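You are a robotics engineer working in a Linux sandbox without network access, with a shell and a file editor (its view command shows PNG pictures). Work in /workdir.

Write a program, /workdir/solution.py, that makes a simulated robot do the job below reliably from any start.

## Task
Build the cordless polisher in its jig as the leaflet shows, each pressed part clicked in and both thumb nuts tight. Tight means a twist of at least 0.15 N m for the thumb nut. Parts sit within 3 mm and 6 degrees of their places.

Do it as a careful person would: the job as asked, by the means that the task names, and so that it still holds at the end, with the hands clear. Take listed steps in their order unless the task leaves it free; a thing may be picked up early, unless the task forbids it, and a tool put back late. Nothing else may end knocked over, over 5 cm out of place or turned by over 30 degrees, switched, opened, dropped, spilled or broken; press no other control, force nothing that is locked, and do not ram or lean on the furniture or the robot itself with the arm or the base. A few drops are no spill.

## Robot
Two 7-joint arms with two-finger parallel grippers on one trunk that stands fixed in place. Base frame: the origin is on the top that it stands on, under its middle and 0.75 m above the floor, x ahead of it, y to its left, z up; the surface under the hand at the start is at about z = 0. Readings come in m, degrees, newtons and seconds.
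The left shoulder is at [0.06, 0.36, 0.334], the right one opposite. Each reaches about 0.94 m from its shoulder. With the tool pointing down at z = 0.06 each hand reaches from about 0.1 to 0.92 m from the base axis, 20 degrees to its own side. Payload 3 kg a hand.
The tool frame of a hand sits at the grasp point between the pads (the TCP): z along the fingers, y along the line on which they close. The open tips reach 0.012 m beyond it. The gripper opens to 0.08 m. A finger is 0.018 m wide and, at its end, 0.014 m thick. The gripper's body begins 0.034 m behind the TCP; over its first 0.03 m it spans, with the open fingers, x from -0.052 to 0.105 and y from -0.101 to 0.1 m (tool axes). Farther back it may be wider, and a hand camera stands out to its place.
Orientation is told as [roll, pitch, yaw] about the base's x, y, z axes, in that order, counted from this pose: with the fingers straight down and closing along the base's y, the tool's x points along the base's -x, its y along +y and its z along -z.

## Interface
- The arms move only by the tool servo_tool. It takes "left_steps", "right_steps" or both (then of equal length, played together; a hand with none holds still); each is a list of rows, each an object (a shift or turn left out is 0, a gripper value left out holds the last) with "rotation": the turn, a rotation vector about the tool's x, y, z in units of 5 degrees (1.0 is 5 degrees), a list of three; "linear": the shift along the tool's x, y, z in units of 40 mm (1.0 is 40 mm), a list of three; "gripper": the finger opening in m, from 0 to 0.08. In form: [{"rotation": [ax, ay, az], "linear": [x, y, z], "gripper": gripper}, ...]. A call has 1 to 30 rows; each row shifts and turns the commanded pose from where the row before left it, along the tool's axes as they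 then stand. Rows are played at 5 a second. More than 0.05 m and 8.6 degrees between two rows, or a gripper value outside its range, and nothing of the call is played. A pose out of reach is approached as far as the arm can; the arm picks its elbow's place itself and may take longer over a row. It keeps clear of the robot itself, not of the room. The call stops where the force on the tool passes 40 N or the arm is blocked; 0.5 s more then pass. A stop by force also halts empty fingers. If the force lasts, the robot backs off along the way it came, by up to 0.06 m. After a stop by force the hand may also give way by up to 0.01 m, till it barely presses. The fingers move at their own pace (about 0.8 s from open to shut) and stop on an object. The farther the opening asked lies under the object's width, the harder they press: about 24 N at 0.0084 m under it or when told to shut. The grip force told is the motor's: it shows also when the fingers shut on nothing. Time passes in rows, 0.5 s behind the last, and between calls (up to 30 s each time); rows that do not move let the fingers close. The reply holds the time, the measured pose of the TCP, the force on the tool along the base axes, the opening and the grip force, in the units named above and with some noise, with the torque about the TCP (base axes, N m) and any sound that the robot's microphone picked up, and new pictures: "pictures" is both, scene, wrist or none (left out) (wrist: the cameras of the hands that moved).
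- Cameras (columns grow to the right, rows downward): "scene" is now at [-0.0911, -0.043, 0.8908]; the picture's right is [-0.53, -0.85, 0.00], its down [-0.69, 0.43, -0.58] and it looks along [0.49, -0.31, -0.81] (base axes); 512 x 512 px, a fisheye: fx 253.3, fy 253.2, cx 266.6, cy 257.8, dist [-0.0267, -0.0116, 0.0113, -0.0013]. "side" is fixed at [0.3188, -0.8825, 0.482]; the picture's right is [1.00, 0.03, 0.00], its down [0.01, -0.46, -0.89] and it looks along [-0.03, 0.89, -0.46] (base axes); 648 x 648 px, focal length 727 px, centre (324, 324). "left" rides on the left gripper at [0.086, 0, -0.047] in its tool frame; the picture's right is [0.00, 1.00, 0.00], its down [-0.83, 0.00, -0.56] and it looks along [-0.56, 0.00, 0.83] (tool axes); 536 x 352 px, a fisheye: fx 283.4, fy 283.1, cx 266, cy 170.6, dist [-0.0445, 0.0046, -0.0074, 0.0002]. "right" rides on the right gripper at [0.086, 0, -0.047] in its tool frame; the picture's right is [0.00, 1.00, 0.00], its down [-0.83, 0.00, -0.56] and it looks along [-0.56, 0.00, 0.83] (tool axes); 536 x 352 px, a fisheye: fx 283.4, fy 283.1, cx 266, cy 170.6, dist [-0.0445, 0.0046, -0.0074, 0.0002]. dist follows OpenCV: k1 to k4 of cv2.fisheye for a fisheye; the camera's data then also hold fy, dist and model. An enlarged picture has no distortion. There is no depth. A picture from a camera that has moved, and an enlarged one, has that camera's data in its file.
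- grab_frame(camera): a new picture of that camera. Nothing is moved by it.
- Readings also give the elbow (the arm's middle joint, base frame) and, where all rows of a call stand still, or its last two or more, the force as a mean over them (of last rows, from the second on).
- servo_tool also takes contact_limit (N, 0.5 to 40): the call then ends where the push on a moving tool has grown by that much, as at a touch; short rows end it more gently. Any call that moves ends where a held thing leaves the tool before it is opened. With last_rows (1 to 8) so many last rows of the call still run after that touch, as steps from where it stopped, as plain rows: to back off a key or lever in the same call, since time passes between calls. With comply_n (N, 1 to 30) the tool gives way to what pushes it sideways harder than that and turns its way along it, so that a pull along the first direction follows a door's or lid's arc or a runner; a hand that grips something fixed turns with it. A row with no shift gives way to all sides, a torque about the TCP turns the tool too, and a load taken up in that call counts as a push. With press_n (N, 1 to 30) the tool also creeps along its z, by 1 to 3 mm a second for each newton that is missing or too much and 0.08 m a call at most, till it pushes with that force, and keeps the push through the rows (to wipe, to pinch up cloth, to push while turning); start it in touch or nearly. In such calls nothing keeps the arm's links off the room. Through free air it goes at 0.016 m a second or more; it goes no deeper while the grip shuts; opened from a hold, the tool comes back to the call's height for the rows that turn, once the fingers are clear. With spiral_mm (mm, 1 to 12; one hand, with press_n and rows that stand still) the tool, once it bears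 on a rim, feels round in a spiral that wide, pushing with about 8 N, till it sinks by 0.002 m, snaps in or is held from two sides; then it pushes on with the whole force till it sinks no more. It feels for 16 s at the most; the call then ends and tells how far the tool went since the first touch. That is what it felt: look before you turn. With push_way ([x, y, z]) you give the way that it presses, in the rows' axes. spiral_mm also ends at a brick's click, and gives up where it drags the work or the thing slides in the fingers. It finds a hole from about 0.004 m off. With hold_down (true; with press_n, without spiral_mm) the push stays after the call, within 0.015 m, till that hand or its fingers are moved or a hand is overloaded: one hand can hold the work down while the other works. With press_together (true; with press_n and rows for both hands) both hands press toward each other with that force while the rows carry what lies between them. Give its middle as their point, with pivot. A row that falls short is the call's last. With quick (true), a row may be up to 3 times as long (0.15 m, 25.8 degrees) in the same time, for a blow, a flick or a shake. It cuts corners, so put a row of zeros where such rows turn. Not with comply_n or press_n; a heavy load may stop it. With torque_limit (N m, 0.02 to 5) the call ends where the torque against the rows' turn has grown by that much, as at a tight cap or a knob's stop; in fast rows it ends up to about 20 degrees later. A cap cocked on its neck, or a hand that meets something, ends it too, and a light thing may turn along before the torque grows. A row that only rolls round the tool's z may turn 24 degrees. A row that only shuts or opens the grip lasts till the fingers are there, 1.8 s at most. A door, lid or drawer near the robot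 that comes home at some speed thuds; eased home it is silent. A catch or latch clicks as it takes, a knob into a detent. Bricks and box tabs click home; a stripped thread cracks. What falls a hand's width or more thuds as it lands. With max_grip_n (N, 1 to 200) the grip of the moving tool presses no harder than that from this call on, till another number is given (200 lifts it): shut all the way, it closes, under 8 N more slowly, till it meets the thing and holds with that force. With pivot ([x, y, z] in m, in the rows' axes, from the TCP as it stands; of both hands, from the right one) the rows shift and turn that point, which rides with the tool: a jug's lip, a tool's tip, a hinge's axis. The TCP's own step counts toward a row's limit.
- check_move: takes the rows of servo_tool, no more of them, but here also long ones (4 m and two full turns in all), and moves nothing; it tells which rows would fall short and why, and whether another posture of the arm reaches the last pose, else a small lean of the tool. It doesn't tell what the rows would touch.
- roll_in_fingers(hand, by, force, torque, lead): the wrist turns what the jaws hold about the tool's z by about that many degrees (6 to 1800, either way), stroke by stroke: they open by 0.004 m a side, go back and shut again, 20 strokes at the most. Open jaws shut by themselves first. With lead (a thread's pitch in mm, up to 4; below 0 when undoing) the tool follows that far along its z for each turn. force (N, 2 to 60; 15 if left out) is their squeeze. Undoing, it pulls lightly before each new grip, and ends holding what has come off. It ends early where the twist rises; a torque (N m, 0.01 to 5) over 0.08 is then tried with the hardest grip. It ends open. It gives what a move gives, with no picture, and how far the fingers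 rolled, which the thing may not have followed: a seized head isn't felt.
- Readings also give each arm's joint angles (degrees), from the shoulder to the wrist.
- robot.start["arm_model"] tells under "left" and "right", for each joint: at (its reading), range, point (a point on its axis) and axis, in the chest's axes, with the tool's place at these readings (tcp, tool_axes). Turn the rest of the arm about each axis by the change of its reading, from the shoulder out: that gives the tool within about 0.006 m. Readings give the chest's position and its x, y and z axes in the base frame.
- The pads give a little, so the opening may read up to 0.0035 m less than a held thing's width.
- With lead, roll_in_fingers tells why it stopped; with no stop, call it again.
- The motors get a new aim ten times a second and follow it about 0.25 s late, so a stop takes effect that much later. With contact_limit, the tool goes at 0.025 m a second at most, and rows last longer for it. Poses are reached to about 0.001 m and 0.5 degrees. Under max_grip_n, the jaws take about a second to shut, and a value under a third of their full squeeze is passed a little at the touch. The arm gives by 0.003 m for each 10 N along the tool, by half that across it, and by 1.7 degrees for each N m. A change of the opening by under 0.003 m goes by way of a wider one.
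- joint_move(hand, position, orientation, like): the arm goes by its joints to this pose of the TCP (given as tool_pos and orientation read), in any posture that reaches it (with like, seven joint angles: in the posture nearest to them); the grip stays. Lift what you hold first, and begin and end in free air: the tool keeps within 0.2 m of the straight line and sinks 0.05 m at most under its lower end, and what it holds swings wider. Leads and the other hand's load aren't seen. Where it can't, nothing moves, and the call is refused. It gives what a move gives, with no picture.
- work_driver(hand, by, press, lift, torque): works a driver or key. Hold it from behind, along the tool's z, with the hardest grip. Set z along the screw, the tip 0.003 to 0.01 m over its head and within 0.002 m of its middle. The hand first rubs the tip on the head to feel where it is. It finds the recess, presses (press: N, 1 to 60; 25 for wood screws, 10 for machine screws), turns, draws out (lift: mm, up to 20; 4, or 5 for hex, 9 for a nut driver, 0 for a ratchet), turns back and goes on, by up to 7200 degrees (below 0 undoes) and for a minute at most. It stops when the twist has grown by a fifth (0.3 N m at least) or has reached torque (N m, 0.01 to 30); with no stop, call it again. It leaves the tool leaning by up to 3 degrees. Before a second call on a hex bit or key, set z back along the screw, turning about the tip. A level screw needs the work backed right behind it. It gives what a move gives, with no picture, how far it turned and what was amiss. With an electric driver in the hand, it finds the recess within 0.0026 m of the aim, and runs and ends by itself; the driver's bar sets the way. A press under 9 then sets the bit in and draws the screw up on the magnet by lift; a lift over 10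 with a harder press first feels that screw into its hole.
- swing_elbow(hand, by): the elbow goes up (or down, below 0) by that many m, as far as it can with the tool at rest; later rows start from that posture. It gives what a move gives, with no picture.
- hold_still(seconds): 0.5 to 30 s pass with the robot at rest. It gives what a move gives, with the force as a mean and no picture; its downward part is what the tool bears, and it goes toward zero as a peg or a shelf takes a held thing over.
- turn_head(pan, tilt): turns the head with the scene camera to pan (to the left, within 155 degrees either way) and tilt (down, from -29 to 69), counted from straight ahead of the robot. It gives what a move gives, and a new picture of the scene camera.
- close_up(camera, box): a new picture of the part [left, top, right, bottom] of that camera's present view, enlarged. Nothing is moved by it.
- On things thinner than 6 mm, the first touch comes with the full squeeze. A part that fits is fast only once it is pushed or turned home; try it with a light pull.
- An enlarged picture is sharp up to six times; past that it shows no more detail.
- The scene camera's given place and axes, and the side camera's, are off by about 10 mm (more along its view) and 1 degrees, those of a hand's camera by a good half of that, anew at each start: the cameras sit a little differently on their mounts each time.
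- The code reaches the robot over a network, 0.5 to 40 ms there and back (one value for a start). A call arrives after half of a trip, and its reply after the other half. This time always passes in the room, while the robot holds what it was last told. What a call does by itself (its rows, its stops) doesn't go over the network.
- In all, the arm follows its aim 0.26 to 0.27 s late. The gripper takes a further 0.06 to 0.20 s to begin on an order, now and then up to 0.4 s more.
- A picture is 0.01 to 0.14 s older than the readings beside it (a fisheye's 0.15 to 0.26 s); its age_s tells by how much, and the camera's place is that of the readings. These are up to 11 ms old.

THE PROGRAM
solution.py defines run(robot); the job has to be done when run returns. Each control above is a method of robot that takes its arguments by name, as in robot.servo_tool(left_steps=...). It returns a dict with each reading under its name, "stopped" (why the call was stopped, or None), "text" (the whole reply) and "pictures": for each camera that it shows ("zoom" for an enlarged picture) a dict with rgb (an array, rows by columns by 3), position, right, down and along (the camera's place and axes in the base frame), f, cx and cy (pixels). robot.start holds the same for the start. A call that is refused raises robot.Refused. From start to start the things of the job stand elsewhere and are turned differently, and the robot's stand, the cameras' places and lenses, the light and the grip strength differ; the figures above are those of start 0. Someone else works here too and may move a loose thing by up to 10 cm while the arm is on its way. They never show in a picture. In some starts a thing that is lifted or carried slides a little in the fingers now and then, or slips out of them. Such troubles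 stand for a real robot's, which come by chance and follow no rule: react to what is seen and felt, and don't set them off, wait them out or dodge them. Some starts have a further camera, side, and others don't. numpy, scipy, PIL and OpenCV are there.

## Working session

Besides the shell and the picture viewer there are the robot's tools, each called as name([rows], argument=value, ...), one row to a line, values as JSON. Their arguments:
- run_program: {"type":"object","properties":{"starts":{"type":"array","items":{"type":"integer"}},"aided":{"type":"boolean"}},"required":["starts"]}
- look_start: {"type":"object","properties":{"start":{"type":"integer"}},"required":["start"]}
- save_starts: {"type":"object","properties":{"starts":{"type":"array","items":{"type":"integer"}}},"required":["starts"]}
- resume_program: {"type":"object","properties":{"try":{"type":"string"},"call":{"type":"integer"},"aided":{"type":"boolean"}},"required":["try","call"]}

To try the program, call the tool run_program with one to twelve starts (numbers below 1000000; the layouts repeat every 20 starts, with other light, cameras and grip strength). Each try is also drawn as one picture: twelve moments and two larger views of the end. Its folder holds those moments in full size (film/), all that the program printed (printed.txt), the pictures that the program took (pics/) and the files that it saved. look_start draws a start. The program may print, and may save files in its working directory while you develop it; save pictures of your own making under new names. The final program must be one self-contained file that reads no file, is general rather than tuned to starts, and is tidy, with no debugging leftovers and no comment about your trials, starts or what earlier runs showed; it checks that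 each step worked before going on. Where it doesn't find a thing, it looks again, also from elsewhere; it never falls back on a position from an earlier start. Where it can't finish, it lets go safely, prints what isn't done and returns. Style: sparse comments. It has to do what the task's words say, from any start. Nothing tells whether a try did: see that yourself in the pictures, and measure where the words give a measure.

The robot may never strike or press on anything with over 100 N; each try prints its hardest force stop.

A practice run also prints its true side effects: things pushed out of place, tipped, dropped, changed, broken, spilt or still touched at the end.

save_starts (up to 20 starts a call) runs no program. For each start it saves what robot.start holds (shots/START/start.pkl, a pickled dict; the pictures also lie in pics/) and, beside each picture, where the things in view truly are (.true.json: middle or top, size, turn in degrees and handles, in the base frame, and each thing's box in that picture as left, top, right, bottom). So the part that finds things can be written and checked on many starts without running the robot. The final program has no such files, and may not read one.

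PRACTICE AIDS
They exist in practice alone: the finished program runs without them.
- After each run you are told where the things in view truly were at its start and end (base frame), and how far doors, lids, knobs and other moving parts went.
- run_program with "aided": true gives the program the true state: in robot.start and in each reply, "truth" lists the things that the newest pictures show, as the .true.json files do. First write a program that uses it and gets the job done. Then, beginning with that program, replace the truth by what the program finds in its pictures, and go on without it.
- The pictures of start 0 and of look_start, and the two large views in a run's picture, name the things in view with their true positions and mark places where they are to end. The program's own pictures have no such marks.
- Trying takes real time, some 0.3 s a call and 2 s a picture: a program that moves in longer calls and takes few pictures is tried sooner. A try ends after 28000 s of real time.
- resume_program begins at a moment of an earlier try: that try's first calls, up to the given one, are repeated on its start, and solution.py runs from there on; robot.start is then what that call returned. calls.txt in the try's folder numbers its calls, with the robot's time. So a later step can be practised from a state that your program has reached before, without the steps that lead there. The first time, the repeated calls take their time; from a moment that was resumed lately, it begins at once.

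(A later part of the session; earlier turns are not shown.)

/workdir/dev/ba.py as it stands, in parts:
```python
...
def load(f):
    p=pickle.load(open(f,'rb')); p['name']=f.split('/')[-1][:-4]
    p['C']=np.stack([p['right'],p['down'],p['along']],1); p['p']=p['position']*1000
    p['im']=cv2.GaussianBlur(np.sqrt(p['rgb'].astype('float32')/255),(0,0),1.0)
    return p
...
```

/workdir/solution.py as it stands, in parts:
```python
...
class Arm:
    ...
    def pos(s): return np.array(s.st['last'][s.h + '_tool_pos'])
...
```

View /tmp/a.png

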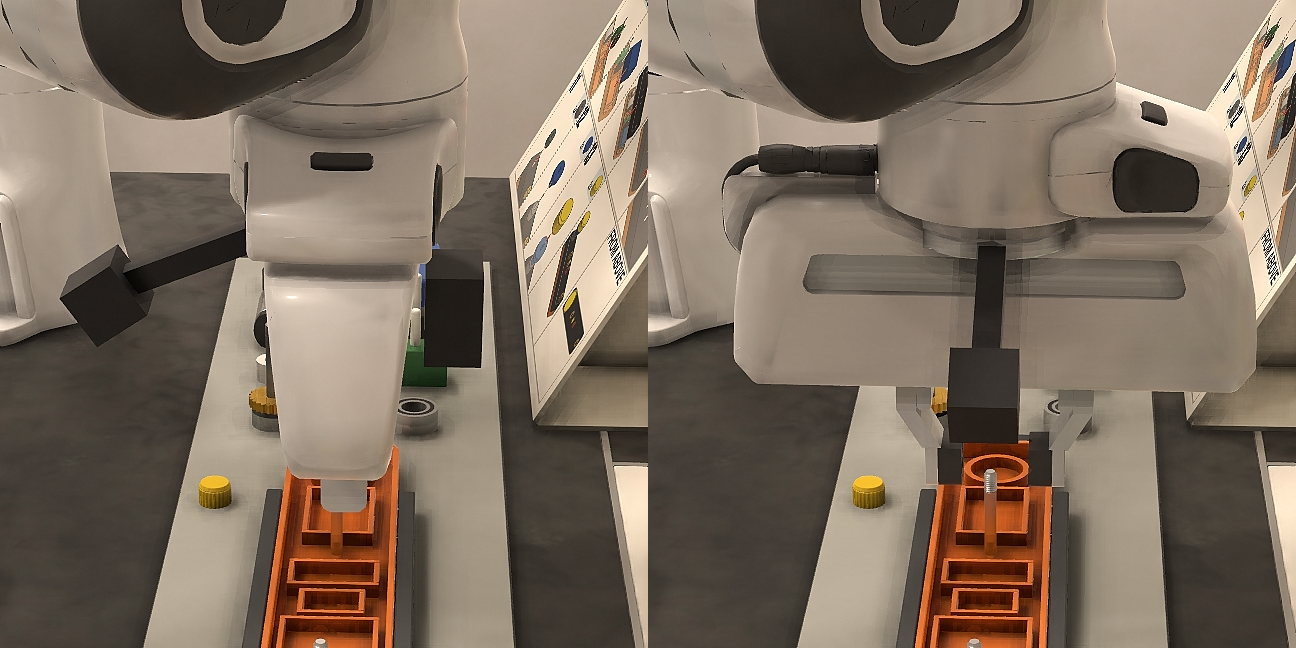

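```bash
cd /workdir; cat > dev/mech.py <<'EOF'
import numpy as np, cv2, pickle
from scipy.spatial.transform import Rotation as Rot
np.set_printoptions(suppress=True, precision=1, linewidth=200)
DOWN = np.diag([-1.0, 1.0, -1.0])
def axes(yaw, lean=0):
    return Rot.from_euler('ZY', [yaw, lean], degrees=True).as_matrix() @ DOWN
def save(name, pic):
    cv2.imwrite(name + '.png', pic['rgb'][..., ::-1]); pickle.dump(pic, open(name + '.pkl', 'wb'))
class Arm:
    def __init__(s, robot, hand):
        s.r, s.h = robot, hand; s.sg = 1 if hand == 'right' else -1
        s.take(robot.start if hand + '_tool_pos' in robot.start else robot.hold_still(seconds=.5)); s.sync()
    def take(s, r):
        s.last = r; s.pos = np.array(r[s.h + '_tool_pos']) * 1000
        s.R = Rot.from_euler('xyz', r[s.h + '_orientation'], degrees=True).as_matrix() @ DOWN
        s.F = np.array(r[s.h + '_force']); s.gap = r[s.h + '_finger_gap'] * 1000
        return r
    def sync(s): s.cp, s.cR = s.pos.copy(), s.R.copy()
    def log(s, tag):
        r = s.last
        extra = [l for l in r['text'].split('\n') if not l.startswith(('left', 'right_', 'right joints', 'chest', 'head', 't:'))]
        print(f"{tag:10s}", s.pos, r[s.h + '_orientation'], 'F', s.F, 'M', r[s.h + '_moment'], 'gap %.1f' % s.gap, r[s.h + '_gripper_force'], ' | '.join(extra)[:330].replace('the force on the tool changed by as much as was asked; the commanded pose now lies on the row\'s line, as far along as the tool got', 'touch'))
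    def servo(s, rows, **kw):
        return s.take(s.r.servo_tool(**{s.h + '_steps': rows}, **kw))
    def go(s, p, R=None, grip=None, step=40, tail=0, **kw):
        p = np.array(p, float); R = s.cR if R is None else R
        rv = Rot.from_matrix(s.cR.T @ R).as_rotvec()
        n = int(max(1, np.ceil(np.linalg.norm(p - s.cp) / step), np.ceil(np.degrees(np.linalg.norm(rv)) / 8)))
        rows = [{'linear': ((s.cR @ Rot.from_rotvec(rv * i / n).as_matrix()).T @ (p - s.cp) / n / 40).tolist(), 'rotation': (np.degrees(rv) / n / 5).tolist()} for i in range(n)] + [{} for _ in range(tail)]
        if grip is not None: rows[0]['gripper'] = grip / 1000
        for i in range(0, len(rows), 30):
            r = s.servo(rows[i:i + 30], **kw)
            if r['stopped']:
                d = (p - s.cp) / np.linalg.norm(p - s.cp)
                s.cp = s.cp + d * ((s.pos - s.cp) @ d); return r
        s.cp, s.cR = p, R
        return r
    def grip(s, g, **kw): return s.servo([{'gripper': g / 1000}], **kw)
    def jump(s, p, yaw, lean=0):
        d = np.array(p[:2]) - [60, -360 * s.sg]; az = np.degrees(np.arctan2(d[1], d[0])) * s.sg
        r = np.hypot(*d) - 88; h = p[2] + 207 - 334; D = np.hypot(r, h)
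        j2 = 90 - np.degrees(np.arctan2(h, r) + np.arccos(np.clip((326.6**2 + D * D - 392.8**2) / (2 * 326.6 * D), -1, 1))) - 14.6
        j4 = 206.7 - np.degrees(np.arccos(np.clip((326.6**2 + 392.8**2 - D * D) / (2 * 326.6 * 392.8), -1, 1)))
        R = axes(yaw, lean)
        s.take(s.r.joint_move(hand=s.h, position=(np.array(p) / 1000).tolist(), orientation=Rot.from_matrix(R @ DOWN).as_euler('xyz', degrees=True).tolist(), like=[az, j2, 0, j4, 0, 180 - j2 - j4, az - yaw * s.sg]))
        s.cp, s.cR = np.array(p, float), R
    def fine(s, p, tol=0.3):
        p = np.array(p, float); off = np.zeros(3)
        for k in range(5):
            s.go(p + off + [0, 0, 6]); s.go(p + off, step=3)
            e = p - s.pos
            if np.hypot(*e[:2]) < tol: break
            off[:2] += e[:2] * 0.8
        print('   fine', k, e, off)
    def down(s, z, lim=4, step=1.5):
        return s.go([s.cp[0], s.cp[1], z], step=step, contact_limit=lim)
    def up(s, z): return s.go([s.cp[0], s.cp[1], z], step=15)
    def press(s, n, rows=10, **kw):
        r = s.servo([{} for _ in range(rows)], press_n=n, **kw); s.sync(); return r
    def snap(s, name, box=None):
        if box is None: save(name, s.r.grab_frame(camera=s.h)['pictures'][s.h])
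        else:
            p = s.r.close_up(camera=s.h, box=box)['pictures']['zoom']; p['tcp'] = s.pos; save(name, p)
    def pick(s, name, xy, tip, yaw, w, lean=0, fly=110):
        s.go([*xy, fly], axes(yaw, lean), grip=min(80, w + 14)); s.go([*xy, 6 + tip + 12 + 15]); s.fine([*xy, 6 + tip + 12 + 4]); s.down(6 + tip + 12, 5); s.log('at ' + name)
        s.grip(0); s.log('grip'); s.held = np.r_[xy, 6] - s.pos
        s.go(s.cp + [0, 0, 15], step=5); s.up(fly); s.log('lift'); s.snap('hand_' + name, [158, 132, 378, 352])
    def over(s, xy, z, yaw, lean=0, fly=110):
        s.go([*xy, fly], axes(yaw, lean)); s.go([*xy, z + 12]); s.fine([*xy, z])
EOF
cat dev/mech.py > solution.py; cat >> solution.py <<'EOF'

def run(robot):
    L, R = Arm(robot, 'left'), Arm(robot, 'right')
    L.up(420); L.go([330, 620, 500], axes(40))
    R.up(350); R.go([300, 0, 300], axes(90)); R.jump([307, 100, 200], 170)
    R.pick('bearing', [307, 155], 6, 180, 26)
    R.over([272, 80], 36, 180)
    R.down(30); R.log('down')
    R.grip(32); R.log('open'); R.up(50); R.grip(0); R.down(25); R.log('top')
    for n in (5, 10, 15, 20, 25, 30): R.press(n); R.log(f'press{n}')
    R.up(110); R.snap('s_bearing', [188, 60, 348, 220])
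    R.pick('spindle', [232, 155], 34, 90, 8, fly=130)
    R.over([272, 80], 70, 90, fly=130)
    R.down(50); R.log('down')
    for n in (5, 10, 15, 20, 25): R.press(n); R.log(f'press{n}')
    R.grip(22); R.up(130); R.snap('s_spindle', [188, 60, 348, 220])
    R.pick('bush', [227, 215], 3, 110, 18, fly=130)
    R.over([272, 80], 86, 110, fly=130)
    R.down(35); R.log('down')
    for n in (5, 10, 15, 20): R.press(n); R.log(f'press{n}')
    R.grip(28); R.up(130); R.snap('s_bush', [188, 60, 348, 220])
EOF
```

```text
(no output)
```

run_program(starts=[0])

```text
start 0: the program ran to its end; ended at 133 s after 95 calls; force stops 0; side effects: none; picture: runs/008_start0/film.png
truly, at the start (base frame, m): ball bearing middle [0.307, 0.155, 0.012], turned -90.0 degrees; spindle bush middle [0.227, 0.215, 0.012], turned -90.0 degrees; motor middle [0.227, 0.285, 0.017], turned -90.0 degrees; battery pack middle [0.302, 0.355, 0.016], turned -90.0 degrees; top shell middle [0.316, -0.327, 0.018], turned -90.0 degrees; balance ring middle [0.227, 0.355, 0.012], turned -90.0 degrees; geared spindle middle [0.232, 0.155, 0.035], turned -90.0 degrees; speed control middle [0.307, 0.215, 0.028], turned -90.0 degrees; switch middle [0.307, 0.27, 0.028], turned -90.0 degrees; thumb nut middle [0.227, -0.21, 0.012], turned -90.0 degrees; thumb nut middle [0.227, -0.265, 0.012], turned -90.0 degrees; speed wheel middle [0.209, 0.06, 0.012], turned -90.0 degrees; power button middle [0.209, -0.12, 0.012], turned -90.0 degrees; backing plate middle [0.23, -0.345, 0.02], turned -90.0 degrees; polishing pad middle [0.23, -0.43, 0.017], turned -90.0 degrees; white helmet right vent slider middle [0.702, -0.182, 0.246], slid to -0.0 (shut 0.0, open 0.009)
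truly, at the end (base frame, m): ball bearing middle [0.272, 0.08, 0.016], turned -91.0 degrees; spindle bush middle [0.272, 0.08, 0.032], turned -92.0 degrees; motor middle [0.227, 0.285, 0.017], turned -90.0 degrees; battery pack middle [0.302, 0.355, 0.016], turned -90.0 degrees; top shell middle [0.316, -0.327, 0.018], turned -90.0 degrees; balance ring middle [0.227, 0.355, 0.012], turned -90.0 degrees; geared spindle middle [0.273, 0.081, 0.039], turned -90.0 degrees; speed control middle [0.307, 0.215, 0.028], turned -90.0 degrees; switch middle [0.307, 0.27, 0.028], turned -90.0 degrees; thumb nut middle [0.227, -0.21, 0.012], turned -90.0 degrees; thumb nut middle [0.227, -0.265, 0.012], turned -90.0 degrees; speed wheel middle [0.209, 0.06, 0.012], turned -90.0 degrees; power button middle [0.209, -0.12, 0.012], turned -90.0 degrees; backing plate middle [0.23, -0.345, 0.02], turned -90.0 degrees; polishing pad middle [0.23, -0.43, 0.017], turned -90.0 degrees; polisher housing middle [0.273, -0.029, 0.03], turned -90.0 degrees
truly, parts that move: white helmet right vent slider slides from 0 (shut) to 9 (open) mm: -0 at the start, -0 to -0 on the way, -0 at the end
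03] gap 0.0 18.4 
press15    [272.   80.9  33. ] [0.0, 0.0, -179.9] F [-1.6 -3.1 14. ] M [-0.15, -0.01, -0.05] gap 0.0 18.9 
press20    [272.   80.9  33. ] [0.0, 0.0, -179.9] F [-2.1 -4.1 19.2] M [-0.16, -0.01, -0.01] gap 0.0 19.0 
press25    [272.1  80.9  33. ] [0.0, 0.0, -179.9] F [-3.2 -6.4 25.1] M [-0.2, 0.05, -0.01] gap 0.0 18.5 
press30    [272.2  81.1  32.9] [0.0, 0.0, -179.9] F [-3.3 -8.1 30.9] M [-0.2, 0.06, -0.07] gap 0.0 19.1 
   fine 3 [ 0.   0.2 11.2] [0.3 0.6 0. ]
at spindle [232.1 154.9  39.9] [0.0, 0.0, 89.8] F [ 0.7  0.  -0.3] M [0.0, -0.04, 0.01] gap 22.1 0.0 
grip       [232.2 155.   40. ] [0.0, 0.0, 89.8] F [-0.3 -0.4  0.1] M [0.0, -0.01, 0.01] gap 7.5 23.8 
lift       [232.4 154.9 118.6] [0.0, 0.0, 89.8] F [-1.  -0.1 -0.3] M [0.03, 0.0, -0.02] gap 7.5 23.8 
   fine 1 [ 0.1  0.2 11.7] [0.2 0.6 0. ]
down       [272.   80.   44.5] [0.0, 0.0, 89.8] F [-0.4  0.5  1.2] M [0.01, 0.02, -0.02] gap 7.5 23.5 heard: snap | stopped in row 12 (right hand): touch
press5     [272.   80.   44.4] [0.0, 0.0, 89.8] F [-0.2 -1.3  5.9] M [0.0, 0.05, 0.02] gap 7.5 23.8 
press10    [272.1  80.2  44.4] [-0.1, -0.2, 89.8] F [-0.6 -1.4 10.4] M [-0.07, 0.02, -0.03] gap 7.5 23.9 
press15    [272.3  80.5  44.3] [-0.1, -0.2, 89.7] F [-0.6 -1.7 12.8] M [-0.02, 0.0, 0.0] gap 7.5 23.8 
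press20    [272.3  80.6  44. ] [-0.1, -0.3, 89.7] F [-2.7 -5.  20.8] M [-0.02, 0.04, 0.03] gap 7.5 24.0 
press25    [272.5  81.7  38.6] [-0.1, -0.4, 89.8] F [-4.1 -3.6 24.3] M [-0.06, 0.08, 0.03] gap 7.6 23.9 
   fine 2 [-0.1  0.   6.6] [0.6 1.6 0. ]
at bush    [227.  214.9  18.4] [0.0, 0.0, 109.9] F [0.2 0.7 0.3] M [0.01, -0.02, -0.05] gap 32.4 0.1 stopped in row 3 (right hand): touch
grip       [226.9 214.4  18.4] [0.4, 0.3, 109.9] F [-0.1 -0.5 -0.4] M [0.03, -0.03, 0.02] gap 16.2 24.0 
lift       [226.4 215.1 130.4] [0.4, 0.3, 109.9] F [ 0.   0.5 -0.5] M [-0.01, 0.02, -0.01] gap 16.2 24.2 
   fine 4 [ 0.  -0.6 -1. ] [0.2 0.9 0. ]
down       [271.6  79.9  39.1] [0.4, 0.3, 109.9] F [-0.4 -0.1  0.7] M [0.06, 0.02, 0.0] gap 16.2 24.0 stopped in row 4 (right hand): touch
press5     [271.7  80.1  39. ] [0.3, 0.2, 109.9] F [-0.3 -1.8  5.8] M [0.03, -0.04, -0.05] gap 16.2 23.8 
press10    [271.8  80.4  38.8] [0.2, 0.2, 109.9] F [-1.  -2.3 11.5] M [0.01, -0.04, -0.03] gap 16.2 23.6 
press15    [271.9  80.4  38.8] [0.1, 0.2, 109.9] F [-2.1 -3.3 15.6] M [-0.05, -0.02, -0.01] gap 16.2 24.5 
press20    [271.9  80.4  38.8] [0.1, 0.2, 109.9] F [-3.4 -5.8 20.2] M [-0.03, -0.03, -0.08] gap 16.2 24.0
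```

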